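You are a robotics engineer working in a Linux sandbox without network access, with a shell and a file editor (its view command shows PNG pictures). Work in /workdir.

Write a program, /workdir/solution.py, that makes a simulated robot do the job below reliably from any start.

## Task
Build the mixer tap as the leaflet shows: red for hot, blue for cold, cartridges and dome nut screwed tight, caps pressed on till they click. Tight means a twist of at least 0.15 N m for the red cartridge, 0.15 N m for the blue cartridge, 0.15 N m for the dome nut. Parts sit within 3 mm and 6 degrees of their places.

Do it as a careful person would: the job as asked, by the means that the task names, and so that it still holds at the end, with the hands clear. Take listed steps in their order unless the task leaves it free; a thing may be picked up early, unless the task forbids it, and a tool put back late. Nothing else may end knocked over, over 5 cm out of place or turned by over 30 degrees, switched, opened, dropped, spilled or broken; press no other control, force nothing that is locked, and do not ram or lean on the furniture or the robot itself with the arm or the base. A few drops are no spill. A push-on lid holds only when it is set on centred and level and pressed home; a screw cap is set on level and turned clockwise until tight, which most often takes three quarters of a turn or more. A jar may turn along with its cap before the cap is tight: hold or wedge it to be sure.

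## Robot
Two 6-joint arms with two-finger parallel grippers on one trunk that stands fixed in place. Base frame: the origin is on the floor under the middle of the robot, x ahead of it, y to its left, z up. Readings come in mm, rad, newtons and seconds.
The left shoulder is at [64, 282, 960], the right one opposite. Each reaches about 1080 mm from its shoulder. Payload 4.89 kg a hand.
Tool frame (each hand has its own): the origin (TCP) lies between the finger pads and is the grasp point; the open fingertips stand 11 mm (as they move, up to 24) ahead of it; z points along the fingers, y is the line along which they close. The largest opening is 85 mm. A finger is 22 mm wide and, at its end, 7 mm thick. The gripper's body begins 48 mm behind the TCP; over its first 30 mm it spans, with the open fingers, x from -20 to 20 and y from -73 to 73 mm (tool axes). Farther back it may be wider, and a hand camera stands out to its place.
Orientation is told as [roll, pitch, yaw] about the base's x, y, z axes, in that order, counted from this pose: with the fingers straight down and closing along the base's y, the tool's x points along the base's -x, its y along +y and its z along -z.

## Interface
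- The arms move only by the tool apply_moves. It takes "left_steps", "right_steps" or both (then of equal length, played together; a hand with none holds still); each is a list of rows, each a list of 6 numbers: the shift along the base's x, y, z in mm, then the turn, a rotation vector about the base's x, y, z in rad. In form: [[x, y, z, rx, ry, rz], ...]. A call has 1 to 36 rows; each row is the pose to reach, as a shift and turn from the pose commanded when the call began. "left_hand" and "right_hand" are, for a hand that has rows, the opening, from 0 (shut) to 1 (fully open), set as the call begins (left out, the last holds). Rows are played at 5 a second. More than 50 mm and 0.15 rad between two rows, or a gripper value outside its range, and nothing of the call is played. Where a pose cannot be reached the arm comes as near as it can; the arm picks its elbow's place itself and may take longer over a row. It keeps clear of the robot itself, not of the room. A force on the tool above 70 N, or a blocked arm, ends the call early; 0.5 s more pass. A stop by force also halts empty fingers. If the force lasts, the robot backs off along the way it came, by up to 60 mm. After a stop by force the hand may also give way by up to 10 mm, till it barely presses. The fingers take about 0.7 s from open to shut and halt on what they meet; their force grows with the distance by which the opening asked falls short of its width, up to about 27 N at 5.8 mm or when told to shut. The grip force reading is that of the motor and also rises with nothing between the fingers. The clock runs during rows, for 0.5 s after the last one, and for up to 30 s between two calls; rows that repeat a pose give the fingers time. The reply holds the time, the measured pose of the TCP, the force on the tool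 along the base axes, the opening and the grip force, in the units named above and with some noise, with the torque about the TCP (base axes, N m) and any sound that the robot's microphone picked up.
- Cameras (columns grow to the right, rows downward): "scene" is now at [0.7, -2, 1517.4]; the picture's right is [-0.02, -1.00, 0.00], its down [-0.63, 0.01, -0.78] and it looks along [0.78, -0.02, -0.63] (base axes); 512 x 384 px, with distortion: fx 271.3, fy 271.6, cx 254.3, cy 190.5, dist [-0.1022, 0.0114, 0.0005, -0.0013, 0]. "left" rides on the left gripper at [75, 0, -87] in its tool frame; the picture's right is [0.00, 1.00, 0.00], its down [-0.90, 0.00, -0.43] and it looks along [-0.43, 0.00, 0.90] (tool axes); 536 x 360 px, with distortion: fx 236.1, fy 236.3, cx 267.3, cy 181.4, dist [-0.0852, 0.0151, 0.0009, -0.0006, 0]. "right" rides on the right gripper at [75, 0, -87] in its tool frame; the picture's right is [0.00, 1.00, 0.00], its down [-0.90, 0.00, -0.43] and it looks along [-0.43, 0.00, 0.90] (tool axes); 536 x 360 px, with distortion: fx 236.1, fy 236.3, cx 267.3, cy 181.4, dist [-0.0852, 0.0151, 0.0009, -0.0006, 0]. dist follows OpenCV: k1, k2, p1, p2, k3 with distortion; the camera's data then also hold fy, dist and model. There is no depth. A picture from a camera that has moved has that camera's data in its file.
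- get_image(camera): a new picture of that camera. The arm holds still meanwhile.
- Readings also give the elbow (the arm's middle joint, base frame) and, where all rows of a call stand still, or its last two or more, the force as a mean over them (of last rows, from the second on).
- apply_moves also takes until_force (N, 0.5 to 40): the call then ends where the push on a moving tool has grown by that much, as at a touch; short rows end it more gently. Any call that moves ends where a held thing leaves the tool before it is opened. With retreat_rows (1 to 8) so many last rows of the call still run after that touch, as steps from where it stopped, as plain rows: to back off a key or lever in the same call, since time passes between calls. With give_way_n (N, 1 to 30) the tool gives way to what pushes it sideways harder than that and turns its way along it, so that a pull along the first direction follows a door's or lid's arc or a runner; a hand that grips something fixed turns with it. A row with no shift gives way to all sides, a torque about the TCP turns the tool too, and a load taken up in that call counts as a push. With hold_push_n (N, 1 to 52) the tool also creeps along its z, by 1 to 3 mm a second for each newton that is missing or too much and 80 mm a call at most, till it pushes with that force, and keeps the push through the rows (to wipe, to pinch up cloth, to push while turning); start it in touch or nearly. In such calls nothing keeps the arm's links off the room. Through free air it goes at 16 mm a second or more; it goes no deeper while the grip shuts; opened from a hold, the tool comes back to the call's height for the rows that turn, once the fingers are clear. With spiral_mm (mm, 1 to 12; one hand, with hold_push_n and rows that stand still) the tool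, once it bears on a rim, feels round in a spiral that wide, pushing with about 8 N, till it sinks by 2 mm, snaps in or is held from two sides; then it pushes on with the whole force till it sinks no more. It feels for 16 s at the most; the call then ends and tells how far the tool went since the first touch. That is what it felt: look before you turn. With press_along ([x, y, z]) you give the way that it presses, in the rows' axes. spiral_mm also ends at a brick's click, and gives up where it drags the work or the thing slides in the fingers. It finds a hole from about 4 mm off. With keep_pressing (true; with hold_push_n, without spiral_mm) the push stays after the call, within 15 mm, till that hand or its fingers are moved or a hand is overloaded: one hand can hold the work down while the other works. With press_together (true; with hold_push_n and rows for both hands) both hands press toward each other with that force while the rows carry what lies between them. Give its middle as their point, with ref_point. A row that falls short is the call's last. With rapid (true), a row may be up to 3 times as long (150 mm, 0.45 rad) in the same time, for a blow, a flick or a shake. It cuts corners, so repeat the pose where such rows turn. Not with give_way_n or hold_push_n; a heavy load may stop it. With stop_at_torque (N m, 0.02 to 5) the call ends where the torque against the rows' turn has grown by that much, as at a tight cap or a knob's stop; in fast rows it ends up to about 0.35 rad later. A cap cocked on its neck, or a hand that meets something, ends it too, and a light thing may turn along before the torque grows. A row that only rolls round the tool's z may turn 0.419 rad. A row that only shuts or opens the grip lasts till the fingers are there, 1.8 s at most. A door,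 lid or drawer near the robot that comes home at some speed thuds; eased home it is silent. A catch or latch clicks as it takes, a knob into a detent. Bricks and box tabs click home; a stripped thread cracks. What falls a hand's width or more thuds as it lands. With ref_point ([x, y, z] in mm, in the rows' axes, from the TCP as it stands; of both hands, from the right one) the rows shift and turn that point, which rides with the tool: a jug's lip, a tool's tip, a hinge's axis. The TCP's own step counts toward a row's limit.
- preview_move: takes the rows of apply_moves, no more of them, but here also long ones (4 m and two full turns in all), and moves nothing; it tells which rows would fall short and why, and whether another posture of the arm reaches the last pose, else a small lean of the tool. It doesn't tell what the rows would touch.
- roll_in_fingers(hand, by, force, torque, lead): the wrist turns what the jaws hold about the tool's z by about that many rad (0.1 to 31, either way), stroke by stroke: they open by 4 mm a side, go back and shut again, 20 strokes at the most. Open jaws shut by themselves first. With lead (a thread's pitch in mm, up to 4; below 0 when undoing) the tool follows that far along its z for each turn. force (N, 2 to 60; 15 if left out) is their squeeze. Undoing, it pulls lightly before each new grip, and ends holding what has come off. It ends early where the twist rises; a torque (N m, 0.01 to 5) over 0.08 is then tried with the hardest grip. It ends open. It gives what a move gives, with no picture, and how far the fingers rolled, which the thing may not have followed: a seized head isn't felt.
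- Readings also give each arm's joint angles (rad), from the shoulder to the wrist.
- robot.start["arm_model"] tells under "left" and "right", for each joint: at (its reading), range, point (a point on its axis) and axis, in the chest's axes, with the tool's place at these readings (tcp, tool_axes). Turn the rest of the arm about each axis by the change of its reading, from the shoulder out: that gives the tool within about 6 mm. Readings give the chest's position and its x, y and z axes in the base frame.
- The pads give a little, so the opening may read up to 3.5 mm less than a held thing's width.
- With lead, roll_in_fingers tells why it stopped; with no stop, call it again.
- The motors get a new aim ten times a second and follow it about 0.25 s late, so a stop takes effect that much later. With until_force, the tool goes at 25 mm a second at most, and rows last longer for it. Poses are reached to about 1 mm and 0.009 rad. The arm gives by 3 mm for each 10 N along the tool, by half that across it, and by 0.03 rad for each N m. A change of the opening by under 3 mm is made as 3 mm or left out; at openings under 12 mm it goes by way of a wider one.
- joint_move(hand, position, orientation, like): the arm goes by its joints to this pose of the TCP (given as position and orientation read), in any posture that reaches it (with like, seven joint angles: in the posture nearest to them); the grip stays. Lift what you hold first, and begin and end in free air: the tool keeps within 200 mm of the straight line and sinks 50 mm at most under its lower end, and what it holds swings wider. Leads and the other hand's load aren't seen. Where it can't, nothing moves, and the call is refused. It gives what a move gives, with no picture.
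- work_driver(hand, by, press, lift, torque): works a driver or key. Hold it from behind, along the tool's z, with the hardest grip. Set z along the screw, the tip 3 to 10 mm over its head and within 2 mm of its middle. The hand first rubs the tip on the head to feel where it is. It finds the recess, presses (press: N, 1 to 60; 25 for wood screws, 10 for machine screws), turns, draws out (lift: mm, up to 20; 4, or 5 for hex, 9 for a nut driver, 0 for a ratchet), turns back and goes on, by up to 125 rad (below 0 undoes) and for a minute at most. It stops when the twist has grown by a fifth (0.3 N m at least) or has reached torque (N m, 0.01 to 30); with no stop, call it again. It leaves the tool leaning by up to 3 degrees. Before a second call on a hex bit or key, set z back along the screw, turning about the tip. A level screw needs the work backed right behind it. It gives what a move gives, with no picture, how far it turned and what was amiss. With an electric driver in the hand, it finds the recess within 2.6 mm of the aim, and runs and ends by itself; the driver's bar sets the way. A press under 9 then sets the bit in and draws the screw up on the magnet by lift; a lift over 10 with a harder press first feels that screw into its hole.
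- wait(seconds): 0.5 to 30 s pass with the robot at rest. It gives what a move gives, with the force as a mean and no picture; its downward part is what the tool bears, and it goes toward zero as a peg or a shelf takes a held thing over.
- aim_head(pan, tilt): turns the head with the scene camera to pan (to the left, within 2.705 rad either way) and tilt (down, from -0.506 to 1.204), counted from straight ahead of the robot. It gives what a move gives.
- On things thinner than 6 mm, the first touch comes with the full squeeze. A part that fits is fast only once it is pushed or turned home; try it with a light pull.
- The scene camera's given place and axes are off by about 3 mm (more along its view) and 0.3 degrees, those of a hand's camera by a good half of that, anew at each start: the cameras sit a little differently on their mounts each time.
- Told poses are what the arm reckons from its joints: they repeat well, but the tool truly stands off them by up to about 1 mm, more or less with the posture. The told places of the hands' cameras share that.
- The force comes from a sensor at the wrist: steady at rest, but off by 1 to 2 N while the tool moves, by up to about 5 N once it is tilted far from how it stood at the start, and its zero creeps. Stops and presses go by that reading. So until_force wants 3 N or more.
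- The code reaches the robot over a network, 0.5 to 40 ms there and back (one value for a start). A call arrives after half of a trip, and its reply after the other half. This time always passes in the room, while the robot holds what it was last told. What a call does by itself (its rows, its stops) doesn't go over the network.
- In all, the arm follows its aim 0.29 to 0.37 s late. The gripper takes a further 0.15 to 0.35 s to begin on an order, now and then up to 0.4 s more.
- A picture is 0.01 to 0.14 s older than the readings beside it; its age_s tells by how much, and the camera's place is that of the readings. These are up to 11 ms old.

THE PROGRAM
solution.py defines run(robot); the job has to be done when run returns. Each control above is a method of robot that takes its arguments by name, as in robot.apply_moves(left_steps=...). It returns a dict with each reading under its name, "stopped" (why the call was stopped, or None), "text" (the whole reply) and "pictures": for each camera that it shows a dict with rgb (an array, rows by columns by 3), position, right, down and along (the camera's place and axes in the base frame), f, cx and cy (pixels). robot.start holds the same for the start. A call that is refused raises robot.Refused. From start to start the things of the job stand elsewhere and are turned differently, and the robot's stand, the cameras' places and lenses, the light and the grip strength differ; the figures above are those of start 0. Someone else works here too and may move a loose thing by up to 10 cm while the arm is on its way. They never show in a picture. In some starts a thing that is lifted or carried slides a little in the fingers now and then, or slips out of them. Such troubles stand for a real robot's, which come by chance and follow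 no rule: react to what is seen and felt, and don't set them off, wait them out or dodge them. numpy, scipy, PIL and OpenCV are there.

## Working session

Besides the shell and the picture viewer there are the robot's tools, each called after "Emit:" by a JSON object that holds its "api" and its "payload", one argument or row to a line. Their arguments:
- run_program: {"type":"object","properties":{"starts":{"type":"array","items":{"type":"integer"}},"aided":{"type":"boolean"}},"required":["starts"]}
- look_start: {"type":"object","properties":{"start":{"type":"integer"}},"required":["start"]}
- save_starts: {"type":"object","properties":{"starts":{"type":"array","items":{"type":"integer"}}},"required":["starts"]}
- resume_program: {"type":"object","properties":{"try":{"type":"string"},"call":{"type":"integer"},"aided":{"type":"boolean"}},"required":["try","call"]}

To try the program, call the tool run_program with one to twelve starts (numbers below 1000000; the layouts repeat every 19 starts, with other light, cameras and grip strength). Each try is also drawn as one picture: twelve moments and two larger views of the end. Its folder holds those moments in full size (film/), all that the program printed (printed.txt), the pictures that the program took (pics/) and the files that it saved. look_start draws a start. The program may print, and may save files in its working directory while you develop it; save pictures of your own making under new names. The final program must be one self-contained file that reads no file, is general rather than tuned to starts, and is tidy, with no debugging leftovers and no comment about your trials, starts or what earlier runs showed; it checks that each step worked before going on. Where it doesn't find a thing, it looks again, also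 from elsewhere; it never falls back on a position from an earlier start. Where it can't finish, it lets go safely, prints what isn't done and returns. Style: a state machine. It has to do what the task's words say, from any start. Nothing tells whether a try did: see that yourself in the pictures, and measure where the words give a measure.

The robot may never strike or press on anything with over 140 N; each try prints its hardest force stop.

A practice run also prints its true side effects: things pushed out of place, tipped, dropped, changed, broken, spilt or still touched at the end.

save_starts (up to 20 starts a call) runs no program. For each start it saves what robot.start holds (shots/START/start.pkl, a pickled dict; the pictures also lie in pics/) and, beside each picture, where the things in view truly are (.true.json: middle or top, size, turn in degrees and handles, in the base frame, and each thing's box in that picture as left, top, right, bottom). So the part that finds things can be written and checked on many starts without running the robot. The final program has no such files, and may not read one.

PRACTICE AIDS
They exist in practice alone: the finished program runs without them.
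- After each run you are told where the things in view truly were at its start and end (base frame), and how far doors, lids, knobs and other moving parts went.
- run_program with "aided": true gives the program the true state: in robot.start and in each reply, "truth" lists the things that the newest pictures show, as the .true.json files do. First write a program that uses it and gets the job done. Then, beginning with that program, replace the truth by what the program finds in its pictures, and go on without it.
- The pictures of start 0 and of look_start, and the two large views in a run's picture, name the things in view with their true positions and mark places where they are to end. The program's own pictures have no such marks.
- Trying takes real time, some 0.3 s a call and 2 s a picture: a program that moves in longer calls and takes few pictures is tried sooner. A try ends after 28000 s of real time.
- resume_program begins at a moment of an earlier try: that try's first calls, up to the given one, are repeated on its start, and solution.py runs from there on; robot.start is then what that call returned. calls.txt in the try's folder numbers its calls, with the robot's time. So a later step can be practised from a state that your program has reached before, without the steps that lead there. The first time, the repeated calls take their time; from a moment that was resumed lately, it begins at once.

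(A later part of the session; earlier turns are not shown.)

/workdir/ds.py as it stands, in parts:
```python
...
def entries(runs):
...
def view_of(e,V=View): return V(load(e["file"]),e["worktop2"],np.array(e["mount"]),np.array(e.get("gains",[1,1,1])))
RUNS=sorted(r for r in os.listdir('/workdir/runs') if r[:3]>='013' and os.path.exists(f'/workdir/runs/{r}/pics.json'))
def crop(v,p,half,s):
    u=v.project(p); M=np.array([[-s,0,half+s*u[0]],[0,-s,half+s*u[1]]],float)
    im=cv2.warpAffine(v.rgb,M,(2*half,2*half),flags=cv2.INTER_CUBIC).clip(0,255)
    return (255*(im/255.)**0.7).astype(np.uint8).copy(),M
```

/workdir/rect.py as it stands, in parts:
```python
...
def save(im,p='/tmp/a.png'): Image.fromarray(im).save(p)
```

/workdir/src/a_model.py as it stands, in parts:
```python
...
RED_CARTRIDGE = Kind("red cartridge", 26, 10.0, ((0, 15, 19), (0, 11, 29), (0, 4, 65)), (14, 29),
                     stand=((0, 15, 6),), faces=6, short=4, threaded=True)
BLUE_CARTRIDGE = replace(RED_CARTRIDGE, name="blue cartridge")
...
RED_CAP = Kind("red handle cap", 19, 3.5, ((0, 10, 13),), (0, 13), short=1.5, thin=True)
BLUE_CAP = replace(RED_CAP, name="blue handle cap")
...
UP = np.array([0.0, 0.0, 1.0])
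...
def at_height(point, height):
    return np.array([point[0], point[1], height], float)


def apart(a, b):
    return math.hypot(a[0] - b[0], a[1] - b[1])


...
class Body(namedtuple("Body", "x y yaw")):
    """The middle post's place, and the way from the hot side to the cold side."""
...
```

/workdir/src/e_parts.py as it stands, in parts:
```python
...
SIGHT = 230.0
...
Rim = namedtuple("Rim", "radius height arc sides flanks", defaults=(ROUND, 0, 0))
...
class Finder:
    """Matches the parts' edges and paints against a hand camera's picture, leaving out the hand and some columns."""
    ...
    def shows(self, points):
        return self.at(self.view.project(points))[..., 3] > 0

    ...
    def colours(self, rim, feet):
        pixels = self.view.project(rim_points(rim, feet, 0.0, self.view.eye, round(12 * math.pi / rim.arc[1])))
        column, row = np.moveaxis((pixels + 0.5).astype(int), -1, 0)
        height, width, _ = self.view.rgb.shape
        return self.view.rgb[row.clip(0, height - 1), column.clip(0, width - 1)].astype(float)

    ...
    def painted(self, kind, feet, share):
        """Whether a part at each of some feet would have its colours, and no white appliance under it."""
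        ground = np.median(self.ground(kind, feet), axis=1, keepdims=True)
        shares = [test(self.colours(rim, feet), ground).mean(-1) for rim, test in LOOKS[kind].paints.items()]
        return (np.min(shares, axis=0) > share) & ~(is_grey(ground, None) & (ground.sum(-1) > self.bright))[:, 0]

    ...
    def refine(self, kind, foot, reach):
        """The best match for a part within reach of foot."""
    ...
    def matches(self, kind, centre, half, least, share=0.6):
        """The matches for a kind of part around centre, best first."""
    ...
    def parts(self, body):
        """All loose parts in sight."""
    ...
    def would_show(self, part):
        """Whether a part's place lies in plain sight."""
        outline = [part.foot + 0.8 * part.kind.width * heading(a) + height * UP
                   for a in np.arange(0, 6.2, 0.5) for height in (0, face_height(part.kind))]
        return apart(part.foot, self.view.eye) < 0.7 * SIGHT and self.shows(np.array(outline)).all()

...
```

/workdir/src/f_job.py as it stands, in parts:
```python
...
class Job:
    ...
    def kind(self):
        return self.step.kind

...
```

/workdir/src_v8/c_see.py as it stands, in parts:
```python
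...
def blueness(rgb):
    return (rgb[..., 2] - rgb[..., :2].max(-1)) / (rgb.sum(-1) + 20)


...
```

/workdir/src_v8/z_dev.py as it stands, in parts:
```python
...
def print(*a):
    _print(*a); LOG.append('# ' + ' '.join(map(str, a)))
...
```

```bash
cd /workdir && sed -n 380,730p src/f_job.py; cat src/z_dev.py
```

```text
            return self.setback("no hand can take it", State.HUNT)
        self.use(self.grasp.arm)
        return State.SIGHT

    def sight(self):
        """Measures the body with the arm that will bring the part, standing much as it will then."""
        if not self.measure_body(self.grasp.placing):
            raise Trouble("the body's dots can't be seen")
        return State.APPROACH

    def search(self):
        """Looks for a part that stands upright. If that has led nowhere, it may have fallen over.

        A spout that leans looks upright from above, so it is hunted for at once.
        """
        if (self.setbacks > 2 or self.kind is SPOUT) and self.unhunted():
            return State.HUNT
        for swing in (0.0,) if self.unhunted() else (0.0, 1.5, -1.5):
            for spot in self.spots():
                self.note_parts(self.look_down(spot, swing))
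                if self.candidates():
                    return State.CHOOSE
        return State.HUNT if self.unhunted() else self.setback("it can't be found", State.GIVE_UP)

    def approach(self):
        """Looks at the part from above and again from just over it."""
        arm, kind, self.last_seen = self.arm, self.kind, self.grasp.part.foot
        self.tried.append(self.last_seen)
        self.fly(self.aloft(self.grasp.pose), opening=kind.opening)
        self.note_parts(arm.look())
        part = next((part for part in self.loose if part.kind is kind and apart(part.foot, self.last_seen) < 15), None)
        if part is None:
            return self.setback("it is not where it was", State.SEARCH)
        grasp = plan_grasp([arm], part, self.body, self.target, self.room(part), self.clear)
        if grasp.arm is None:
            return self.setback("this hand can't take it", State.CHOOSE)
        self.fly(self.aloft(grasp.pose))
        arm.feel(grasp.pose.raised(kind.height + 12 - kind.grip), 5.0, 6)
        seen = Finder(arm.look(), arm.opening).find_again(part, 12)
        self.loose.remove(part)
        if seen is None:
            return self.setback("it is not there on a closer look", State.SEARCH)
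        self.loose.append(seen)
        yaw = grasp.pose.yaw + (wrap(seen.yaw - part.yaw, 2 * math.pi / kind.faces) if kind.faces else 0.0)
        pose = holding(seen.foot, grasp.hold, yaw, grasp.pose.tilt)
        self.grasp = grasp._replace(part=seen, pose=pose)
        arm.travel(pose.level_with(arm.position[2] - 3))
        return State.GRIP

    def grip(self):
        """Goes down round the part, shuts the fingers and lifts it a little."""
        arm, kind, part, pose = self.arm, self.kind, self.grasp.part, self.grasp.pose
        remedy = State.CHECK if self.placed else State.CHOOSE
        if arm.feel(pose, 4.0, 6) and arm.position[2] > pose.at[2] + 2.5:
            self.note_blocks()
            self.rise()
            return self.setback("the fingers met something on the way down", remedy)
        arm.settle()
        arm.set_fingers(kind.squeeze)
        if kind.faces > 2 and 0 < arm.opening - kind.width - 2 < 4:
            # The fingers stand on two corners.
            turn = -math.copysign(math.pi / kind.faces, arm.posture(pose)[1])
            part.yaw, pose = part.yaw + turn, holding(part.foot, self.grasp.hold, pose.yaw + turn, pose.tilt)
            arm.set_fingers(kind.opening)
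            arm.travel(pose)
            arm.set_fingers(kind.squeeze)
        if abs(arm.opening + 1 - kind.width) > 3.5:
            arm.set_fingers(kind.opening)
            self.rise()
            return self.setback("the fingers did not get it", remedy)
        self.take((part.foot - arm.position) @ arm.axes * (1, 0, 1))
        self.turned = part.yaw - arm.pose.yaw
        self.loose = [other for other in self.loose if apart(other.foot, part.foot) > 15]
        on_tap, self.placed = self.placed, False
        if not arm.feel(pose.raised(40 if kind is SPOUT else 12), 4.0, 8):
            return State.CARRY
        self.check_hold()
        if on_tap:
            return State.SEAT
        self.let_go()
        self.tried = [part.foot] * MOST_TRIES
        return self.setback("it can't be lifted", State.SEARCH)

    def carry(self):
        """Takes the part over its place, and sees that the body has stayed where it was."""
        arm = self.arm
        self.rise()
        goal = self.aloft(self.placing_pose())
        start = Pose(arm.position, arm.pose.yaw, goal.tilt)
        sweep = np.linspace(arm.unwound(start), arm.unwound(goal)) + self.turned
        if self.kind is SPOUT and np.cos(sweep).max() > 0.5:
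            # Its long arm swings round clear of what stands behind the trays.
            front = (start.at + goal.at) / 2 - (60, 0, 0)
            arm.travel(start, start._replace(at=front), goal._replace(at=front), goal)
        else:
            arm.travel(start, goal)
        if (self.setbacks or not body_in_place(arm.look(), self.body)) and not self.measure_body(goal):
            raise Trouble("the body's dots can't be seen")
        return State.LOWER

    def lower(self):
        """Brings the part down, slowly over the mouth of its place, until it meets something."""
        arm, pose = self.arm, self.placing_pose()
        near = pose.raised(self.step.mouth - self.target[2] + 10)
        if apart(arm.aim_at, pose.at) > 0.4 or abs(wrap(arm.pose.yaw - pose.yaw)) > 0.02:
            self.fly(self.aloft(pose))
        arm.snapped = False
        if not (arm.position[2] > near.at[2] + 12 and arm.feel(near, 5.0, 5)) and not arm.feel(pose.raised(-7), 1.5, 5):
            return self.setback("it met nothing at its place", State.CARRY)
        self.check_hold()
        return State.SEAT

    def seat(self):
        """Helps a part in that is held up. One that has slid in the fingers seems to stay a little high."""
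        if self.foot[2] > self.target[2] + (0.8 if self.kind.threaded else 1.5):
            self.arm.feel_round()
        leeway = max(min(4 + 2 * self.setbacks, 10), 0.4 * (self.step.mouth - self.target[2]))
        if self.foot[2] > self.target[2] + leeway:
            return self.setback("it did not go in", State.CARRY)
        return State.START_THREAD if self.kind.threaded else State.CLICK if self.kind in CAPS else State.RELEASE

    def click(self):
        if not self.arm.snapped:
            self.arm.feel(self.arm.pose.raised(-16), 1.0, CAP_PUSH)
        self.fastened = self.arm.snapped
        return State.RELEASE

    def start_thread(self):
        """Gives the part its first turn with the grip that brought it."""
        arm, tilt, foot = self.arm, self.grasp.pose.tilt, at_height(self.target, self.foot[2])
        self.hold = (foot - arm.position) @ arm.axes * (1, 0, 1)
        last = stroke_end(arm, self.kind, foot, self.hold, arm.unwound(arm.pose), tilt, self.around_target(), -1)
        _, turn = self.swing(foot, self.hold, last, tilt, THREAD_LEAD, turn=0.1, stop_at_torque=SNUG_TWIST)
        self.level = max(min(foot[2], self.target[2]) - THREAD_LEAD * turn, self.step.seat)
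        self.let_go()
        return State.SCREW

    def screw(self):
        """Turns the part stroke by stroke, quickly until it is snug and then slowly until it is tight."""
        kind = self.kind
        strokes = plan_strokes(self.arms, self.arm, kind, self.target, self.around_target())
        if strokes.arm is None:
            raise Trouble("no hand can turn it")
        arm, tilt, hold = strokes.arm, strokes.tilt, nominal_hold(kind, strokes.tilt)
        around = apart(arm.position + arm.axes @ hold, self.target) < 5 and arm.position[2] < self.clear + 20
        if not around or abs(tilt - arm.pose.tilt) > 0.02:
            self.rise()
            self.use(arm)
            yaw = (strokes.first + strokes.last) / 2
            self.measure_body(holding(self.target, hold, yaw, tilt))
            entry = holding(at_height(self.target, self.level), hold, yaw, tilt)
            self.fly(self.aloft(entry), opening=kind.opening)
            if arm.feel(entry, 4.0, 6):
                raise Trouble("the fingers met something on the way down")
        to_go, stops = (self.level - self.step.seat) / THREAD_LEAD + 4 * math.pi, 0
        for _ in range(MOST_STROKES):
            foot = at_height(self.target, self.level)
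            first = min(strokes.first, strokes.last + 3.0) if stops else strokes.first
            first -= (first - self.yaw - math.pi / 2) % (math.pi / 3) if kind.faces else 0.0
            self.swing(foot, hold, first, tilt, 0.0)
            arm.settle()
            arm.set_fingers(0)
            if not -3 < arm.opening - kind.width < (4.5 if kind.faces else 2.5):
                arm.set_fingers(kind.opening)
                self.placed = False
                return self.setback("it does not stand in its thread", State.HUNT)
            last = max(strokes.last, first - 1.0) if stops else strokes.last
            pace, twist = (0.03, TIGHT_TWIST) if stops else (0.1, SNUG_TWIST)
            stopped, turn = self.swing(foot, hold, last, tilt, THREAD_LEAD, turn=pace, stop_at_torque=twist)
            loaded = arm.twist_about(foot)
            arm.set_fingers(kind.opening)
            self.level, self.yaw = max(self.level - THREAD_LEAD * turn, self.step.seat), arm.pose.yaw - math.pi / 2
            to_go, stops = to_go - turn, stops + 1 if stopped else 0
            self.fastened = stops > 2 or (stops == 2 and abs(loaded - arm.twist_about(foot)) > 0.19)
            if self.fastened or to_go < 0:
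                break
        self.rise()
        return State.CHECK

    def release(self):
        self.let_go()
        self.rise()
        return State.CHECK

    def check(self):
        """Feels for the part's top. A cap that has not clicked is pressed home with the same move."""
        step, kind, (opening, top) = self.step, self.kind, self.kind.gauge
        self.measure_body(self.arm.pose._replace(at=self.target))
        seat = self.body.point(step.place, step.seat)
        pose = touching_pose(self.arm, seat + top * UP, opening, ANY_YAW, self.around_target())
        excess = self.touch(pose, opening, 1.4 * CAP_PUSH if kind in CAPS and not self.fastened else 4)
        self.level = step.mouth if kind is SEAL else step.seat + excess
        if excess < -HEIGHT_TOLERANCE or (kind is SEAL and not Finder(self.arm.look(), opening).sees_seal(seat)):
            self.placed = self.fastened = False
            return self.setback("it is not on the tap", State.HUNT)
        if kind.threaded and excess < kind.short - 1 and not (self.fastened and excess < HEIGHT_TOLERANCE):
            return self.setback("it is not tight yet", State.SCREW)
        if excess > HEIGHT_TOLERANCE:
            return self.setback(f"it stands {excess:.0f} mm too high", State.RETAKE)
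        return State.ALIGN if kind in (SPOUT, NUT) else State.SQUARE if kind is HANDLE else State.ADVANCE

    def retake(self):
        """Comes over a part that has not gone down on the tap, to set it on anew."""
        part, self.fastened = Part(self.kind, at_height(self.target, self.level), self.yaw), False
        grasp = plan_grasp([self.arm], part, self.body, self.target, self.beside_target(), self.clear)
        if grasp.arm is None:
            raise Trouble("the hand can't take it off again")
        self.grasp = grasp
        self.fly(self.aloft(grasp.pose), opening=self.kind.opening)
        return State.GRIP

    def square(self):
        """Sees that a handle stands square to the body, and else has it set on anew."""
        pose = plumb_lookout(self.arm, at_height(self.target, self.clear + 130), self.room())
        if pose is None:
            return self.setback("it can't be seen from straight above", State.ADVANCE)
        self.fly(pose, opening=0)
        self.yaw = Finder(self.arm.look(), 0).handle_yaw(self.target)
        error = wrap(self.yaw - self.body.yaw, 2 * math.pi / HANDLE.faces)
        if abs(error) < HEADING_TOLERANCE * min(1.5 + 0.05 * self.setbacks, 2.0):
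            return State.ADVANCE
        return self.setback(f"it stood {math.degrees(error):.0f} degrees askew", State.RETAKE)

    def align(self):
        """Sees that the spout points out over the plate's front, and else leads it there between the fingers."""
        hub, yaw = self.spout_heading()
        error = wrap(yaw - self.body.front)
        if abs(error) < HEADING_TOLERANCE:
            return State.ADVANCE
        arm, opening, turn = self.arm, 2 * TUBE_RADIUS + 16, -np.clip(error, -0.5, 0.5)
        spot = hub + 55 * (heading(yaw) + TUBE_SLOPE * UP) - TUBE_RADIUS * UP
        pose = touching_pose(arm, spot, opening, (yaw, yaw + math.pi), self.beside_target())
        self.fly(self.aloft(pose), opening=opening)
        if not arm.feel(pose, 4.0, 6):
            arm.feel(holding(hub, (hub - pose.at) @ pose.axes, pose.yaw + turn, pose.tilt), 2.0, 8)
            arm.set_fingers(2 * TUBE_RADIUS)
            arm.set_fingers(opening)
        self.rise()
        return self.setback(f"the spout pointed {math.degrees(error):.0f} degrees off", State.ALIGN)

    def advance(self):
        if self.step is LEAFLET[-1]:
            for arm in self.arms:
                arm.park()
            print("The tap is built.")
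            return State.END
        self.done += 1
        self.begin_step()
        return State.CHOOSE

    def dropped(self):
        """A part that has left the fingers may have gone onto the tap or back onto its stand, or lie anywhere near."""
        self.let_go()
        over_stand = self.kind.stand and apart(self.last_seen, self.grasp.part.foot) < 10
        return State.CHECK if self.placed else State.SEARCH if over_stand else State.HUNT

    def hunt(self):
        """Looks over the next spot from three sides for the part in any attitude: in the open, and on other things."""
        spot = next(iter(self.unhunted()), None)
        if spot is None:
            return State.SEARCH
        self.hunted.append(spot)
        self.loose = [part for part in self.loose if not self.tries(part.foot)]
        views = [self.look_down(spot, swing) for swing in (-2.0, 0.01, 2.0)]
        leads = self.hunter(views, self.room().columns).matches(spot)[:3] + self.hunter(views).matches(spot)[:2]
        self.leads = [lead.middle for lead in leads]
        return State.INSPECT

    def inspect(self):
        """Follows up the next lead. A part that stands free in a tray is taken as usual; any other is fetched."""
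        self.leads = [lead for lead in self.leads
                      if self.tries(lead) < 2 * MOST_TRIES and all(math.dist(lead, old) > 8 for old in self.mistaken)]
        if not self.leads:
            return State.HUNT
        kind, shape, lead = self.kind, SHAPES[self.kind], self.leads.pop(0)
        views = self.look_round(lead)
        self.fallen = self.hunter(views).fit(lead) if views else Fallen(0.0, lead, UP)
        score, middle, axis, _ = self.fallen
        if score < shape.least:
            self.mistaken.append(lead)
            return State.INSPECT
        self.last_seen = foot = at_height(middle, TRAY_FLOOR)
        upright = kind is not SPOUT and (abs(axis[2]) if kind in (SEAL, RING) else axis[2]) > 0.94
        in_tray = self.room().ground(foot[None], kind.width / 2)[0] == TRAY_FLOOR
        if upright and in_tray and abs(middle[2] - shape.middle - TRAY_FLOOR) < 3 and not self.tries(foot):
            self.loose.append(Part(kind, foot, score=score))
            return State.CHOOSE
        return self.setback("it is found out of its place", State.FETCH)

    def fetch(self):
        """Takes a fallen part between the fingers."""
        self.grasp = self.fetching_grasp()
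        self.tried.append(self.last_seen)
        if self.grasp.arm is None:
            self.blocks = []
            return self.setback("no hand can take it as it lies", State.INSPECT)
        arm, pose, kind = self.grasp.arm, self.grasp.pose, self.grasp.part.kind
        self.use(arm)
        self.fly(self.aloft(pose.backed(16)), opening=kind.opening)
        stopped = arm.feel(pose.backed(16), 5.0, 5)
        if self.grasp.for_tap and not stopped:
            return State.GRIP
        if (stopped or arm.feel(pose, 1.5, 4)) and arm.position[2] > pose.at[2] + 3.5:
            self.note_blocks()
        else:
            arm.set_fingers(kind.squeeze)
            if -5 < arm.opening - kind.width < 6:
                self.take(self.grasp.hold)
                return State.STAND_UP
            arm.set_fingers(kind.opening)
        self.hunted = []
        return self.setback("the fingers did not get it as it lies", State.HUNT)

    def stand_up(self):
        """Lifts the fallen part, turns it upright and sets it down in a tray."""
        arm, pose, height = self.arm, self.grasp.placing, self.clear + 36 + self.kind.height
        if arm.feel(arm.pose.raised(20), 4.0, 10):
            self.let_go()
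            self.mistaken.append(self.fallen.middle)
            return self.setback("it can't be lifted", State.HUNT)
        start, goal = arm.pose.level_with(height), pose.level_with(height)
        arm.travel(start, stride=20)
        arm.travel(start.plumb(), goal.plumb(), goal)
        if not arm.feel(pose.raised(15), 5.0, 5):
            arm.feel(pose, 1.5, 4)
        self.leads = [self.foot]
        self.let_go()
        arm.feel(pose.backed(35), 4.0, 6)
        return State.INSPECT

    def recover(self):
        self.free_hand()
        return State.LOCATE

    def give_up(self):
        print("Not done:", ", ".join(step.kind.name for step in LEAFLET[self.done:]))
        self.free_hand()
        for arm in self.arms:
            arm.park()
        return State.END


def run(robot):
    Job(robot).run()

# ================= dev
import json, pickle, time
KINDS = {k.name: k for k in (SEAL, RED_CARTRIDGE, BLUE_CARTRIDGE, COVER, HANDLE, RED_CAP, BLUE_CAP, RING, SPOUT, NUT)}
LOG = []; PICS = {}; CUR = {}; SUM = {'seat': [], 'gauge': [], 'w': [], 'spiral': [], 'other': []}
class Spy:
    def __init__(s, robot):
        s.r = robot; s.start = robot.start; s.Refused = robot.Refused; s.n = CALL0; s.last = {}
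    def get_image(s, camera):
        r = s.r.get_image(camera=camera); s.n += 1; s.truth = r.get('truth')
        job = CUR['job']; arm = job.arm
        PICS[len(PICS)] = dict(camera=camera, truth=r.get('truth'), mount=arm.mount.tolist(), gains=arm.gains.tolist(), trays=[[*t.at, t.yaw] for t in job.trays], worktop=arm.worktop, state=CUR.get('state'),
            done=job.done, at=arm.position.tolist(), axes=arm.axes.tolist(), w=arm.opening, hold=None if job.hold is None else list(job.hold), turned=job.turned,
            body=None if job.body is None else list(job.body), loose=[(p.kind.name, list(p.foot), p.yaw, float(p.score)) for p in job.loose])
        msg = ''
        if r.get('truth'):
            c = [t for t in r['truth'] if t['name'] == job.kind.name]
            if c:
                t = min(c, key=lambda t: apart(t['centre'], arm.position))
                rel = (np.array(t['centre']) - arm.position - arm.worktop * UP) @ arm.axes
                msg = f"{t['name']} {t['centre']} yaw {t.get('yaw')} tilt {t.get('tilt')} rel {rel.round(1)}"
        LOG.append(f"{s.n} pic #{len(PICS) - 1} {msg}")
        return r
    def __getattr__(s, name):
        def call(**kw):
            r = getattr(s.r, name)(**kw); s.n += 1
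            h = 'left' if 'left_steps' in kw else 'right'
            rows = kw.get(h + '_steps', [[]])
            opts = {k: (round(float(v), 2) if isinstance(v, float) else v) for k, v in kw.items() if not k.endswith('_steps') and k != 'press_along'}
            extra = [l[:150] for l in r['text'].split('\n') if not l.startswith(('stopped', 'left_', 'right_', 't:', 'chest', 'head', 'left joints', 'right joints'))]
            LOG.append(f"{s.n} t{r['t']} {h[0]} {len(rows)}r {np.round(rows[-1], 1).tolist()} {opts or ''} > {r[h + '_position']} {r[h + '_orientation']} F{r[h + '_ft_force']} T{r[h + '_wrist_torque']} w{r[h + '_grip_width']} {(r['stopped'] or '')[:90]} {extra or ''}")
            if 'spiral_mm' in kw: SUM['spiral'].append(CUR['job'].done)
            return r
        return call
_print = print
def print(*a):
    _print(*a); LOG.append('# ' + ' '.join(map(str, a)))
def _wrap_state(name):
    f = getattr(Job, name)
    def g(self):
        CUR['state'] = name
        LOG.append(f"== {name} {self.done} {self.kind.name}")
        if name in ('choose', 'search'): pickle.dump(dict(n=self.robot.n, body=tuple(self.body), done=self.done, stands=self.stands, trays=[tuple(t) for t in self.trays], last_seen=self.last_seen, loose=[(p.kind.name, p.foot, p.yaw, p.score) for p in self.loose], arms=[(a.mount, a.worktop, a.gains) for a in self.arms]), open(f'state_{self.robot.n}.pkl', 'wb'))
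        if name == 'seat': SUM['seat'].append(round(float(self.foot[2] - self.target[2]), 1)); LOG.append(f"   {(self.foot - self.target).round(1)}")
        r = f(self)
        if name == 'survey': LOG.append(f"   {[(a.mount.round(1).tolist(), round(a.worktop, 2)) for a in self.arms]} {np.round(self.body, 2)}"); SUM['other'].append(len(self.loose))
        if name in ('survey', 'search'): LOG.append('   ' + str([(p.kind.name[:8], p.foot.round().tolist(), round(float(p.score), 2)) for p in self.loose]))
        if name == 'grip': SUM['w'].append(self.arm.opening)
        if name == 'approach' and r is State.GRIP: LOG.append(f"   {self.arm.side} yaw {self.grasp.pose.yaw:.2f} tilt {math.degrees(self.grasp.pose.tilt):.0f} foot {self.grasp.part.foot.round(1)} {self.grasp.part.score:.2f}")
        return r
    setattr(Job, name, g)
for _s in State:
    if _s is not State.END: _wrap_state(_s.name.lower())
_touch, _head = Job.touch, Job.spout_heading
def touch(self, *a):
    e = _touch(self, *a); SUM['gauge'].append(round(float(e), 1)); LOG.append(f"   gauge {e:.1f}"); return e
def head(self):
    r = _head(self); SUM['other'].append(round(math.degrees(wrap(r[1] - self.body.front)), 1)); return r
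Job.touch, Job.spout_heading = touch, head
def run(robot):
    job = CUR['job'] = Job(Spy(robot))
    job.done = FIRST
    try:
        hook(job)
        job.run()
    finally:
        open('log.txt', 'w').write('\n'.join(LOG)); json.dump(PICS, open('pics.json', 'w')); json.dump(SUM, open('sum.json', 'w'))
def hook(job): pass
```

```bash
cd /workdir && grep -E "^#|   look |leads" runs/037_start13/log.txt | cut -c1-260 | head -40; grep -n -A6 "== survey" runs/037_start13/log.txt | cut -c1-900 | head -30; cat ds.py; cat pj.py; cat ld.py; cat hook_real.py; cat t_all.py
```

```text
   leads [[726.0, -311.0, 15.0], [725.0, -310.0, 15.0]]
   look blue handle cap [ 727. -310.   16.] s0.31 lean 36 n6 | err 6.4 tilt 0
   leads []
   leads [[790.0, -101.0, 17.0], [790.0, -101.0, 17.0], [791.0, -100.0, 20.0]]
   look blue handle cap [ 790. -102.   17.] s0.27 lean 14 n6 | err 218.0 tilt 0
# Step 10, blue handle cap: it can't be found
#    FAILED blue handle cap
#    DROP swivel spout in grip at [   0. -335.  -10.] z41
# Step 12, swivel spout: it was let slip
   leads [[846.0, -365.0, 21.0], [846.0, -365.0, 21.0], [846.0, -365.0, 22.0], [846.0, -366.0, 22.0], [845.0, -366.0, 22.0]]
# Step 12, swivel spout: it is found out of its place
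   look swivel spout [ 847. -299.   38.] s0.36 lean 1 n6 | err 2.3 tilt 0 [-0.  1. 88.]
#    DONE swivel spout 2 ([-67.0, 5.0, 15.0], 2)
# The tap is built.
40:== survey 0 rubber seal
41-34 t76.3 r 7r [54.3, -254.3, 45.0, 0.0, -0.0, -0.2] {'right_hand': 0.0} > [822.2, -280.2, 1059.7] [0.004, -0.002, 0.159] F[0.3, 0.3, 0.3] T[-0.05, 0.04, -0.01] w0.0  
42-35 pic #11 rubber seal [725.0, -250.0, 868.0] yaw 180.0 tilt 0 rel [ 91.6  44.4 191.7]
43-36 t81.7 r 11r [-372.2, -139.8, 60.0, -0.0, 0.0, -0.2]  > [449.5, -419.2, 1119.0] [0.003, 0.002, 0.005] F[0.7, 0.5, -0.1] T[-0.04, 0.11, 0.01] w0.0  
44-37 t84.5 l 11r [356.8, -199.6, -59.9, 0.0, -0.0, -0.2] {'left_hand': 0.0} > [806.8, 220.2, 1060.3] [-0.001, 0.0, -0.241] F[0.0, 0.1, 0.3] T[-0.01, 0.0, 0.0] w0.0  
45-38 pic #12 rubber seal [725.0, -195.0, 868.0] yaw 180.0 tilt 0 rel [ -19.7 -422.5  192.7]
46-   [([0.1, 0.1, 1.6, -1.4, -0.5, -3.9], np.float64(859.96)), ([0.8, -1.4, 0.9, 2.2, -5.1, 2.9], np.float64(859.76))] [847.7  -30.46  -1.63]
# data set of pictures with truth
from pj import *
exec(src('abcd'))
KINDS = {k.name: k for k in (SEAL, RED_CARTRIDGE, BLUE_CARTRIDGE, COVER, HANDLE, RED_CAP, BLUE_CAP, RING, SPOUT, NUT)}
def truth_parts(truth,KINDS=KINDS):
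    out = []
    for t in truth or []:
        if t['name'] in KINDS:
            k = KINDS[t['name']]; y = math.radians(t.get('yaw', 0)); p = at_height(t['centre'], t['foot_top_z'][0] - 860)
            if k.name=='swivel spout': y -= math.pi / 2; p -= 66 * heading(y); p[2] += 1
            if abs(p[2] - k.rest) < 2: p[2] = k.rest
            q=Part(k, p, y); q.tilt=t.get('tilt',0); out.append(q)
    return out
def entries(runs):
    out=[]
    for r in runs:
        P=[e for e in pics(r) if e['camera']!='scene']
        cal={}
        for e in P:
            if e['state']!='survey' or any(e['mount']): cal[e['camera']]=(e['mount'],e['worktop'])
        for e in P:
            if e['camera'] in cal: e['mount'],e['worktop2']=cal[e['camera']]; out.append(e)
    return out
def view_of(e,V=View): return V(load(e["file"]),e["worktop2"],np.array(e["mount"]),np.array(e.get("gains",[1,1,1])))
RUNS=sorted(r for r in os.listdir('/workdir/runs') if r[:3]>='013' and os.path.exists(f'/workdir/runs/{r}/pics.json'))
def crop(v,p,half,s):
    u=v.project(p); M=np.array([[-s,0,half+s*u[0]],[0,-s,half+s*u[1]]],float)
    im=cv2.warpAffine(v.rgb,M,(2*half,2*half),flags=cv2.INTER_CUBIC).clip(0,255)
    return (255*(im/255.)**0.7).astype(np.uint8).copy(),M
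# helper: list pictures of a run in order with their pics.json entry
from ld import *
import numpy as np
def pics(run):
    d=f'/workdir/runs/{run}'
    J=json.load(open(d+'/pics.json'))
    files=sorted([f for f in os.listdir(d+'/pics') if f.endswith('.png') and not f.startswith('000_')],key=lambda f:int(f.split('_')[0]))
    out=[]; k=0
    for f in files:
        c=json.load(open(d+'/pics/'+f[:-4]+'.json'))
        for i in range(k,len(J)):
            e=J[str(i)]
            if e['camera'] in f and (e['camera']=='scene' or np.linalg.norm(np.array(e['at'])+[0,0,e['worktop']]+np.array(e['axes'])@[75,0,-87]-c['position'])<6):
                e['file']=d+'/pics/'+f; e['i']=i; e['run']=run; out.append(e); k=i+1; break
    return out
import json, glob, os, sys, pickle, math, numpy as np, cv2
from PIL import Image
def src(letters):
    return ''.join(open(f).read() for f in sorted(glob.glob('/workdir/src/[a-y]_*.py')) if os.path.basename(f)[0] in letters)
def load(f):
    j=json.load(open(f[:-4]+'.json')); j['rgb']=np.array(Image.open(f).convert('RGB')); return j
def hook(job):
    """the real job, in which parts are let slip at a random moment of their carrying"""
    import random
    rnd = random.Random(SEED + int(abs(job.robot.start['left_position'][0] * 1000 + job.robot.start['right_position'][1] * 77)))
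    OUT = SUM['drops'] = []
    PLAN = {s: [rnd.uniform(0, 1) for _ in range(n)] for s, n in (DROPS(rnd) if callable(DROPS) else DROPS).items()}
    play0, take0, hunt0, inspect0, advance0 = Arm.play, Job.take, Job.hunt, Job.inspect, Job.advance
    FUSE = {}
    def take(self, hold):
        take0(self, hold); FUSE.clear()
        if self.grasp.for_tap and PLAN.get(self.done):
            u = PLAN[self.done].pop()
            # lift, rise, travel, descent
            for share, (state, nth) in ((0.08, ('grip', 0)), (0.25, ('carry', 0)), (0.37, ('carry', 1)), (0.3, ('lower', 0))):
                if u < share: FUSE.update(state=state, nth=nth, f=u / share); break
                u -= share
    def play(self, rows, opening=None, **options):
        if FUSE and job.hold is not None and CUR['state'] == FUSE['state'] and len(rows) > 2:
            FUSE['nth'] -= 1
            if FUSE['nth'] < 0:
                k = min(int(FUSE['f'] * len(rows)), len(rows) - 2); what = dict(FUSE); FUSE.clear()
                rest = rows[k:k + 2]
                if k:
                    play0(self, rows[:k], opening, **options); base = rows[k - 1]
                    rest = [np.r_[r[:3] - base[:3], (Rotation.from_rotvec(r[3:]) * Rotation.from_rotvec(base[3:]).inv()).as_rotvec()] for r in rest]
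                OUT.append(dict(step=job.done, name=job.kind.name, at=job.foot.round().tolist())); print(f"   DROP {job.kind.name} in {what['state']} at {(job.foot - job.target).round()} z{job.foot[2]:.0f}")
                slow = [rest[0] * 0.5, rest[0]] if what['state'] == 'carry' else [rest[0] * 0.1] * 2
                with suppress(Slipped): play0(self, slow, job.kind.width + 7)
                raise Slipped("it was let slip")
        return play0(self, rows, opening, **options)
    def skip(self):
        print('   FAILED', self.kind.name)
        self.free_hand(); self.rise(); self.placed = False
        if self.done == 13: return advance0(self)
        self.done += 1; self.begin_step()
        return State.CHOOSE
    def advance(self):
        if self.setbacks:
            self.robot.get_image(camera=self.arm.side)
            T = [t for t in self.robot.truth or [] if t['name'] == self.kind.name]; seat = self.body.point(self.step.place, self.step.seat + self.kind.height / 2 + 860)
            t = min(T, key=lambda t: math.dist(t['centre'], seat), default=None)
            print('   DONE', self.kind.name, self.setbacks, t and ((t['centre'] - seat).round().tolist(), t['tilt']))
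        return advance0(self)
    def inspect(self):
        leads = list(self.leads); n0 = len(PICS); room = self.room()
        r = inspect0(self)
        if len(PICS) > n0:
            lead = next(l for l in leads if self.tries(l) < 2 * MOST_TRIES and all(math.dist(l, old) > 8 or old is l for old in self.mistaken))
            f = self.fallen; c = f.middle + (f.turn.apply([66, 0, 17]) if f.turn is not None else f.axis * (self.kind.height / 2 - SHAPES[self.kind].middle))
            T = [t for i in range(n0, len(PICS)) for t in PICS[i]['truth'] or [] if t['name'] == self.kind.name]
            t = min(T, key=lambda t: math.dist(np.array(t['centre']) - 860 * UP, c), default=None)
            msg = f"   look {self.kind.name} {c.round()} s{f.score:.2f} lean {math.degrees(math.acos(f.axis[2])):.0f} n{len(PICS) - n0}" + (f" | err {math.dist(np.array(t['centre']) - 860 * UP, c):.1f} tilt {t['tilt']}" if t else '')
            LOG.append(msg + (f" {f.turn.as_euler('xyz', degrees=True).round()}" if f.turn is not None else ""))
            SUM.setdefault('looks', []).append(dict(step=self.done, name=self.kind.name, lead=list(lead), pics=[n0, len(PICS)], cols=np.array(room.columns).tolist(), msg=msg))
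        return r
    def hunt(self):
        if len(self.hunted) >= HUNTS: self.hunted += self.unhunted()
        n0 = len(PICS); spot = next(iter(self.unhunted()), None)
        r = hunt0(self)
        if len(PICS) > n0:
            SUM.setdefault('hunts', []).append(dict(step=self.done, name=self.kind.name, spot=list(spot), pics=[n0, len(PICS)], cols=np.array(self.room().columns).tolist()))
            LOG.append(f"   leads {np.round(self.leads).tolist()}")
        return r
    Arm.play, Job.take, Job.give_up, Job.hunt, Job.inspect, Job.advance = play, take, skip, hunt, inspect, advance
    global print
    print = lambda *a: LOG.append('# ' + ' '.join(map(str, a)))
from ds import *
exec(src('e'))
from multiprocessing import Pool
def collect():
    D=[]
    for r in [r for r in RUNS if r[:3] in('021','025','026','028')]:
        E=entries([r])
        g={e['camera']:e.get('gains',[1,1,1]) for e in E if e['done']>0}
        for done,st in enumerate(LEAFLET):
            k=st.kind
            A=[e for e in E if e['done']==done and e['state']=='approach'][:2]
            if len(A)<2 or A[1]['i']!=A[0]['i']+1: continue
            L=[x for x in A[1]['loose'] if x[0]==k.name]
            if not L: continue
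            x=min(L,key=lambda x:apart(x[1],A[1]['at'])); foot=np.array(x[1]); S=[e for e in E if e['state']=='survey' and apart(e['at'],foot)<150][:1]
            for t,e in zip(('above','close','survey'),A+S):
                e['gains']=g.get(e['camera'],[1,1,1])
                D.append(dict(t=t,e=e,k=k.name,foot=foot,yaw=x[2],run=r,done=done))
    return D
class Crop(Finder):
    def __init__(s,d):
        F=Finder(view_of(d['e']),d['e']['w']); s.view=F.view; s.bright=F.bright; s.view.rgb=np.uint8(s.view.rgb.clip(0,255))
        R=130 if d['k']=='swivel spout' else 36
        px=F.view.project(np.array([d['foot']+R*heading(a)+h*UP for a in range(7) for h in (0,KINDS[d['k']].height+5)]))*ZOOM
        s.o=px.min(0).clip(0).astype(int); hi=px.max(0).astype(int)
        s.slopes=F.slopes[s.o[1]:hi[1],s.o[0]:hi[0]].copy()
    def at(s,pixels):
        column,row=np.moveaxis((pixels*ZOOM+ZOOM/2).astype(int)-s.o,-1,0)
        return s.slopes[row.clip(0,s.slopes.shape[0]-1),column.clip(0,s.slopes.shape[1]-1)]
def best(i):
    d=D[i]; F=d.get('F') or Crop(d); ms=F.matches(KINDS[d['k']],d['foot']+np.r_[np.random.default_rng(i).uniform(-1,1,2),0],8,0.05,0.3)
    if not ms: return None
    m=ms[0]; sec=max([x.score for x in ms if apart(x.foot,m.foot)>2.5],default=0)
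    return m.foot,m.yaw,m.score,sec
def report():
    with Pool(2) as P: R=P.map(best,range(len(D)))
    for d,r in zip(D,R): d['r']=r
    for k in dict.fromkeys(d['k'] for d in D):
        for t in ('survey','above','close'):
            A=[d for d in D if d['k']==k and d['t']==t and d['r']]
            s=np.array([d['r'][2] for d in A]); mg=np.array([d['r'][2]-d['r'][3] for d in A]); dev=[]; dy=[]
            for d in A:
                o=[x for x in D if x['run']==d['run'] and x['done']==d['done'] and x['t']=='above'][0]
                if o['r'] and t!='above' and o['e']['camera']==d['e']['camera']: dev.append(apart(o['r'][0],d['r'][0])); dy.append(abs(math.degrees(wrap(o['r'][1]-d['r'][1],2*math.pi/max(KINDS[k].faces,1)))))
            print(k[:9].ljust(9),t.ljust(6),len(A),'least',LOOKS[KINDS[k]].least,'score',np.sort(s)[:3].round(2),np.median(s).round(2),'margin',np.sort(mg)[:2].round(2),*(('dev',np.sort(dev)[-3:].round(1),np.median(dev).round(1),'yaw',np.sort(dy)[-3:].round()) if dev else ()))
if not os.path.exists('all.pkl'): pickle.dump(collect(),open('all.pkl','wb'))
D=pickle.load(open('all.pkl','rb'))
if __name__=='__main__': report()
```

```bash
cd /workdir && export OMP_NUM_THREADS=1 OPENBLAS_NUM_THREADS=1 && cat > t_b13.py <<'EOF'
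from ds import *
exec(src('e'))
E=entries(['037_start13'])
g={e['camera']:e['gains'] for e in E if e['done']>0}
print(g)
tiles=[]
for e in E:
    T=[t for t in e['truth'] or [] if t['name']=='blue handle cap']
    if not T or e['done']>9: continue
    foot=at_height(T[0]['centre'],4)
    if apart(e['at'],foot)>150: continue
    v=view_of(e); F=Finder(v,e['w'])
    if not F.shows((foot+12*UP)[None])[0]: continue
    c=F.colours(Rim(5,12),foot[None])[0]
    p=F.refine(BLUE_CAP,foot,2)
    print(e['i'],e['state'],e['done'],np.round(e['at']),np.median(c,0).round(),np.sort(blueness(c)).round(2)[[0,3,6,9,11]],round(p.score,2),(p.foot-foot).round(1),F.would_show(p),len([x for x in e['loose'] if x[0]=='blue handle cap']), F.painted(BLUE_CAP,p.foot[None],0.6))
    tiles.append(crop(v,foot+6*UP,90,4)[0])
tiles=tiles[:21]
while len(tiles)%7: tiles.append(0*tiles[0])
Image.fromarray(np.vstack([np.hstack(tiles[i:i+7]) for i in range(0,len(tiles),7)])).save('/tmp/b13.png')
EOF
python t_b13.py
```

```text
{'right': [1.0157544433436385, 1.0, 0.9846487317448117], 'left': [0.9592848464948285, 1.0, 0.9775127061508143]}
11 survey 0 [ 822. -280.  200.] [ 56.  79. 140.] [0.14 0.19 0.21 0.26 0.27] 0.51 [ 0.2 -0.6  0. ] True 0 [ True]
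14 approach 0 [ 725. -194.  153.] [ 45.  82. 165.] [0.21 0.25 0.26 0.27 0.28] 0.57 [-1.2 -0.4  0. ] False 0 [ True]
15 approach 0 [ 723. -195.   49.] [20. 20. 22.] [-0.02 -0.01  0.02  0.21  0.24] 0.46 [-1.  -0.4  0. ] False 0 [False]
20 approach 1 [ 724. -250.  153.] [ 35.  66. 134.] [0.19 0.21 0.27 0.29 0.29] 0.47 [ 1.6 -0.8  0. ] True 0 [ True]
21 approach 1 [ 726. -250.   48.] [ 31.  58. 115.] [0.2  0.23 0.27 0.28 0.29] 0.53 [1.4 0.  0. ] True 0 [ True]
60 approach 8 [ 723. -366.  157.] [ 27.  54. 110.] [0.22 0.24 0.27 0.27 0.28] 0.52 [1. 0. 0.] True 0 [ True]
61 approach 8 [ 724. -365.   54.] [19. 40. 84.] [0.23 0.26 0.27 0.27 0.29] 0.5 [1.6 0.2 0. ] True 0 [ True]
64 search 9 [ 820. -276.  200.] [ 51.  74. 134.] [0.13 0.19 0.22 0.26 0.27] 0.44 [ 0.4 -0.4  0. ] True 0 [ True]
71 search 9 [ 843. -325.  200.] [ 54.  82. 147.] [0.15 0.19 0.22 0.25 0.27] 0.46 [0.  0.2 0. ] True 0 [ True]
73 hunt 9 [ 791. -280.  200.] [ 56.  78. 136.] [0.17 0.2  0.2  0.24 0.25] 0.47 [1.  0.2 0. ] True 0 [ True]
74 hunt 9 [ 791. -280.  200.] [ 49.  74. 137.] [0.15 0.2  0.24 0.27 0.3 ] 0.51 [ 0.4 -0.8  0. ] True 0 [ True]
75 hunt 9 [ 791. -281.  200.] [ 44.  69. 127.] [0.15 0.21 0.23 0.24 0.25] 0.49 [ 1.4 -0.4  0. ] True 0 [ True]
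76 inspect 9 [ 732. -307.  103.] [ 52.  72. 132.] [0.16 0.2  0.21 0.26 0.26] 0.57 [ 1.2 -0.4  0. ] True 0 [False]
77 inspect 9 [ 726. -304.  103.] [ 47.  74. 140.] [0.1  0.18 0.24 0.26 0.26] 0.55 [ 1.4 -0.8  0. ] True 0 [ True]
78 inspect 9 [ 720. -307.  103.] [ 33.  58. 116.] [0.21 0.24 0.27 0.28 0.29] 0.47 [1.4 0.  0. ] True 0 [ True]
79 inspect 9 [ 718. -314.  103.] [ 27.  59. 124.] [0.26 0.28 0.28 0.28 0.3 ] 0.51 [ 1.  -0.4  0. ] True 0 [ True]
80 inspect 9 [ 725. -318.  103.] [ 29.  55. 113.] [0.16 0.26 0.27 0.28 0.29] 0.5 [0.8 0.2 0. ] True 0 [ True]
81 inspect 9 [ 731. -316.  103.] [ 37.  54. 100.] [0.19 0.21 0.23 0.24 0.26] 0.5 [ 0.6 -0.2  0. ] True 0 [ True]
94 search 9 [ 821. -276.  200.] [ 54.  77. 140.] [0.13 0.18 0.22 0.26 0.27] 0.47 [ 0. -1.  0.] True 0 [ True]
101 search 9 [ 842. -325.  200.] [ 50.  75. 140.] [0.14 0.2  0.22 0.26 0.28] 0.45 [0.2 0.  0. ] True 0 [ True]
103 search 9 [ 791. -281.  200.] [ 50.  78. 142.] [0.15 0.22 0.23 0.26 0.27] 0.45 [ 1.4 -0.6  0. ] True 0 [ True]
110 search 9 [ 812. -329.  200.] [ 40.  64. 119.] [0.19 0.22 0.23 0.25 0.27] 0.5 [ 1.2 -0.6  0. ] True 0 [ True]
112 search 9 [ 791. -280.  199.] [ 55.  80. 147.] [0.16 0.2  0.23 0.24 0.25] 0.47 [1.2 0.2 0. ] True 0 [ True]
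119 search 9 [ 813. -329.  200.] [ 55.  80. 144.] [0.16 0.18 0.21 0.23 0.26] 0.45 [ 0.8 -0.2  0. ] True 0 [ True]
```

View /tmp/b13.png

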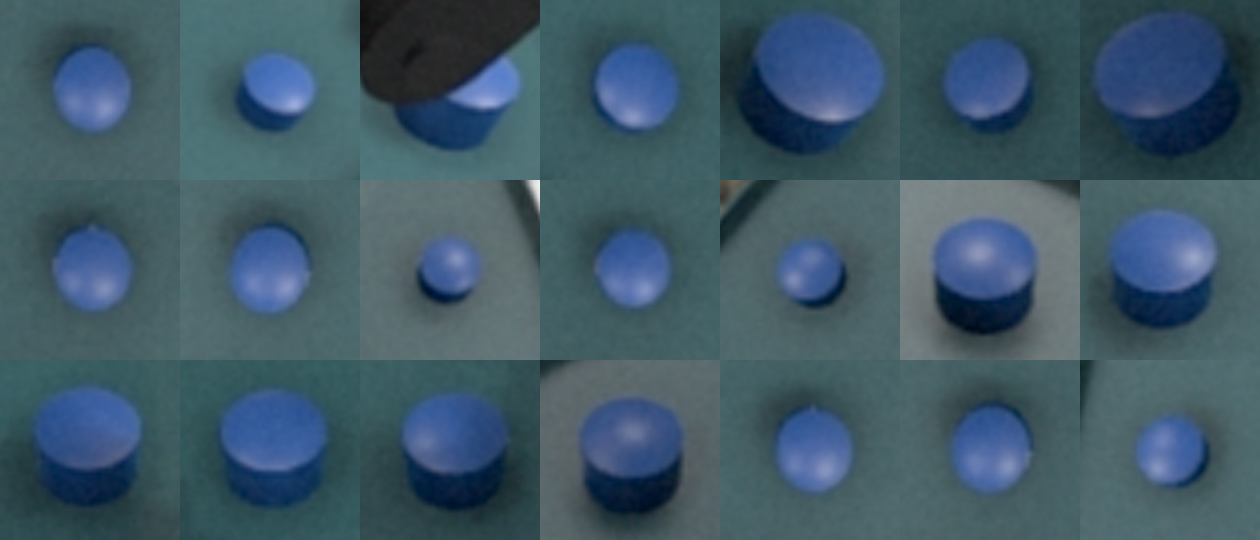

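```bash
cd /workdir && export OMP_NUM_THREADS=1 OPENBLAS_NUM_THREADS=1 && sed -n 47p runs/037_start13/log.txt | cut -c1-1200; cat > t_b13b.py <<'EOF'
from ds import *
exec(src('e'))
E=entries(['037_start13'])
for e in E:
    if e['i'] in (11,20,60,64,71,103):
        v=view_of(e); F=Finder(v,e['w']); body=Body(*e['body'])
        print(e['i'],[(x[0],np.round(x[1]).tolist(),round(x[3],2)) for x in e['loose'] if apart(x[1],(725,-310))<30])
        print('   ',[(p.kind.name,p.foot.round(1).tolist(),round(p.score,2)) for p in F.parts(body) if apart(p.foot,(725,-310))<30])
EOF
python t_b13b.py
```

```text
   [('red cart', [820.0, 226.0, 4.0], 0.41), ('blue car', [731.0, 227.0, 4.0], 0.37), ('tap hand', [821.0, 306.0, 4.0], 0.66), ('tap hand', [821.0, 146.0, 4.0], 0.63), ('chrome c', [731.0, 306.0, 4.0], 0.67), ('chrome c', [731.0, 146.0, 4.0], 0.66), ('blue car', [728.0, -310.0, 4.0], 0.25), ('glide ri', [786.0, -271.0, 12.0], 0.71), ('glide ri', [786.0, -201.0, 12.0], 0.7), ('swivel s', [847.0, -366.0, 4.0], 0.42), ('red hand', [726.0, -365.0, 4.0], 0.51), ('rubber s', [726.0, -195.0, 4.0], 0.56), ('rubber s', [726.0, -250.0, 4.0], 0.52), ('dome nut', [956.0, -328.0, 0.0], 0.25), ('dome nut', [786.0, -339.0, 4.0], 0.35)]
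11 []
    [('blue cartridge', [727.7, -309.7, 4.0], np.float64(0.25))]
20 [('blue cartridge', [728.0, -310.0, 4.0], 0.25)]
    [('blue handle cap', [726.5, -310.6, 4.0], np.float64(0.46))]
60 []
    [('blue handle cap', [726.0, -310.3, 4.0], np.float64(0.52))]
64 []
    [('blue handle cap', [725.4, -310.4, 4.0], np.float64(0.44))]
71 []
    [('blue handle cap', [725.1, -309.7, 4.0], np.float64(0.46))]
103 []
    [('blue handle cap', [726.5, -310.6, 4.0], np.float64(0.45))]
```

```bash
cd /workdir && export OMP_NUM_THREADS=1 OPENBLAS_NUM_THREADS=1 && cat > t_cc.py <<'EOF'
from ds import *
exec(src('e'))
from multiprocessing import Pool
def one(r):
    out=[]
    try: E=entries([r])
    except Exception as ex: return out
    g={e['camera']:e.get('gains',[1,1,1]) for e in E if e['done']>0}
    S=[e for e in E if e['state']=='survey'][:2]
    for e in S:
        e['gains']=g.get(e['camera'],e.get('gains',[1,1,1]))
        v=view_of(e); F=Finder(v,0)
        for cart,cap in ((RED_CARTRIDGE,RED_CAP),(BLUE_CARTRIDGE,BLUE_CAP)):
            A=F.matches(cart,at_height(v.eye,4),SIGHT,0.12); B=F.matches(cap,at_height(v.eye,4),SIGHT,0.15)
            T=[t for t in e['truth'] or [] if t['name'] in (cart.name,cap.name)]
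            for t in T:
                if apart(t['centre'],v.eye)>150: continue
                a=max([p.score for p in A if apart(p.foot,t['centre'])<20],default=0); b=max([p.score for p in B if apart(p.foot,t['centre'])<25],default=0)
                out.append((t['name'],round(a,2),round(b,2),r))
    return out
if __name__=='__main__':
    with Pool(2) as P: R=sum(P.map(one,RUNS),[])
    for n in sorted({x[0] for x in R}):
        X=[x for x in R if x[0]==n]; a=np.array([x[1] for x in X]); b=np.array([x[2] for x in X])
        print(n,len(X),'cart',np.sort(a)[[0,1,2,3,len(a)//2,-4,-3,-2,-1]],'cap',np.sort(b)[[0,1,2,3,len(a)//2,-4,-3,-2,-1]],'cap-cart',np.sort(b-a)[[0,1,2,len(a)//2,-3,-2,-1]].round(2))
EOF
time python t_cc.py
```

```text
blue cartridge 88 cart [0.31 0.32 0.32 0.32 0.36 0.4  0.41 0.42 0.43] cap [0.   0.   0.   0.   0.   0.41 0.42 0.42 0.43] cap-cart [-0.43 -0.42 -0.41 -0.35  0.04  0.04  0.07]
blue handle cap 88 cart [0.16 0.17 0.17 0.18 0.21 0.24 0.24 0.24 0.25] cap [0.38 0.39 0.4  0.4  0.45 0.51 0.51 0.52 0.53] cap-cart [0.18 0.18 0.19 0.24 0.29 0.3  0.32]
red cartridge 88 cart [0.33 0.33 0.34 0.34 0.38 0.44 0.45 0.45 0.45] cap [0.28 0.29 0.29 0.29 0.33 0.36 0.36 0.37 0.37] cap-cart [-0.13 -0.12 -0.12 -0.06  0.    0.    0.  ]
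red handle cap 88 cart [0.13 0.13 0.14 0.14 0.15 0.17 0.17 0.18 0.18] cap [0.44 0.44 0.44 0.44 0.5  0.56 0.57 0.57 0.57] cap-cart [0.28 0.28 0.28 0.35 0.42 0.42 0.43]
real	1m39.862s
user	3m6.466s
sys	0m3.783s
```

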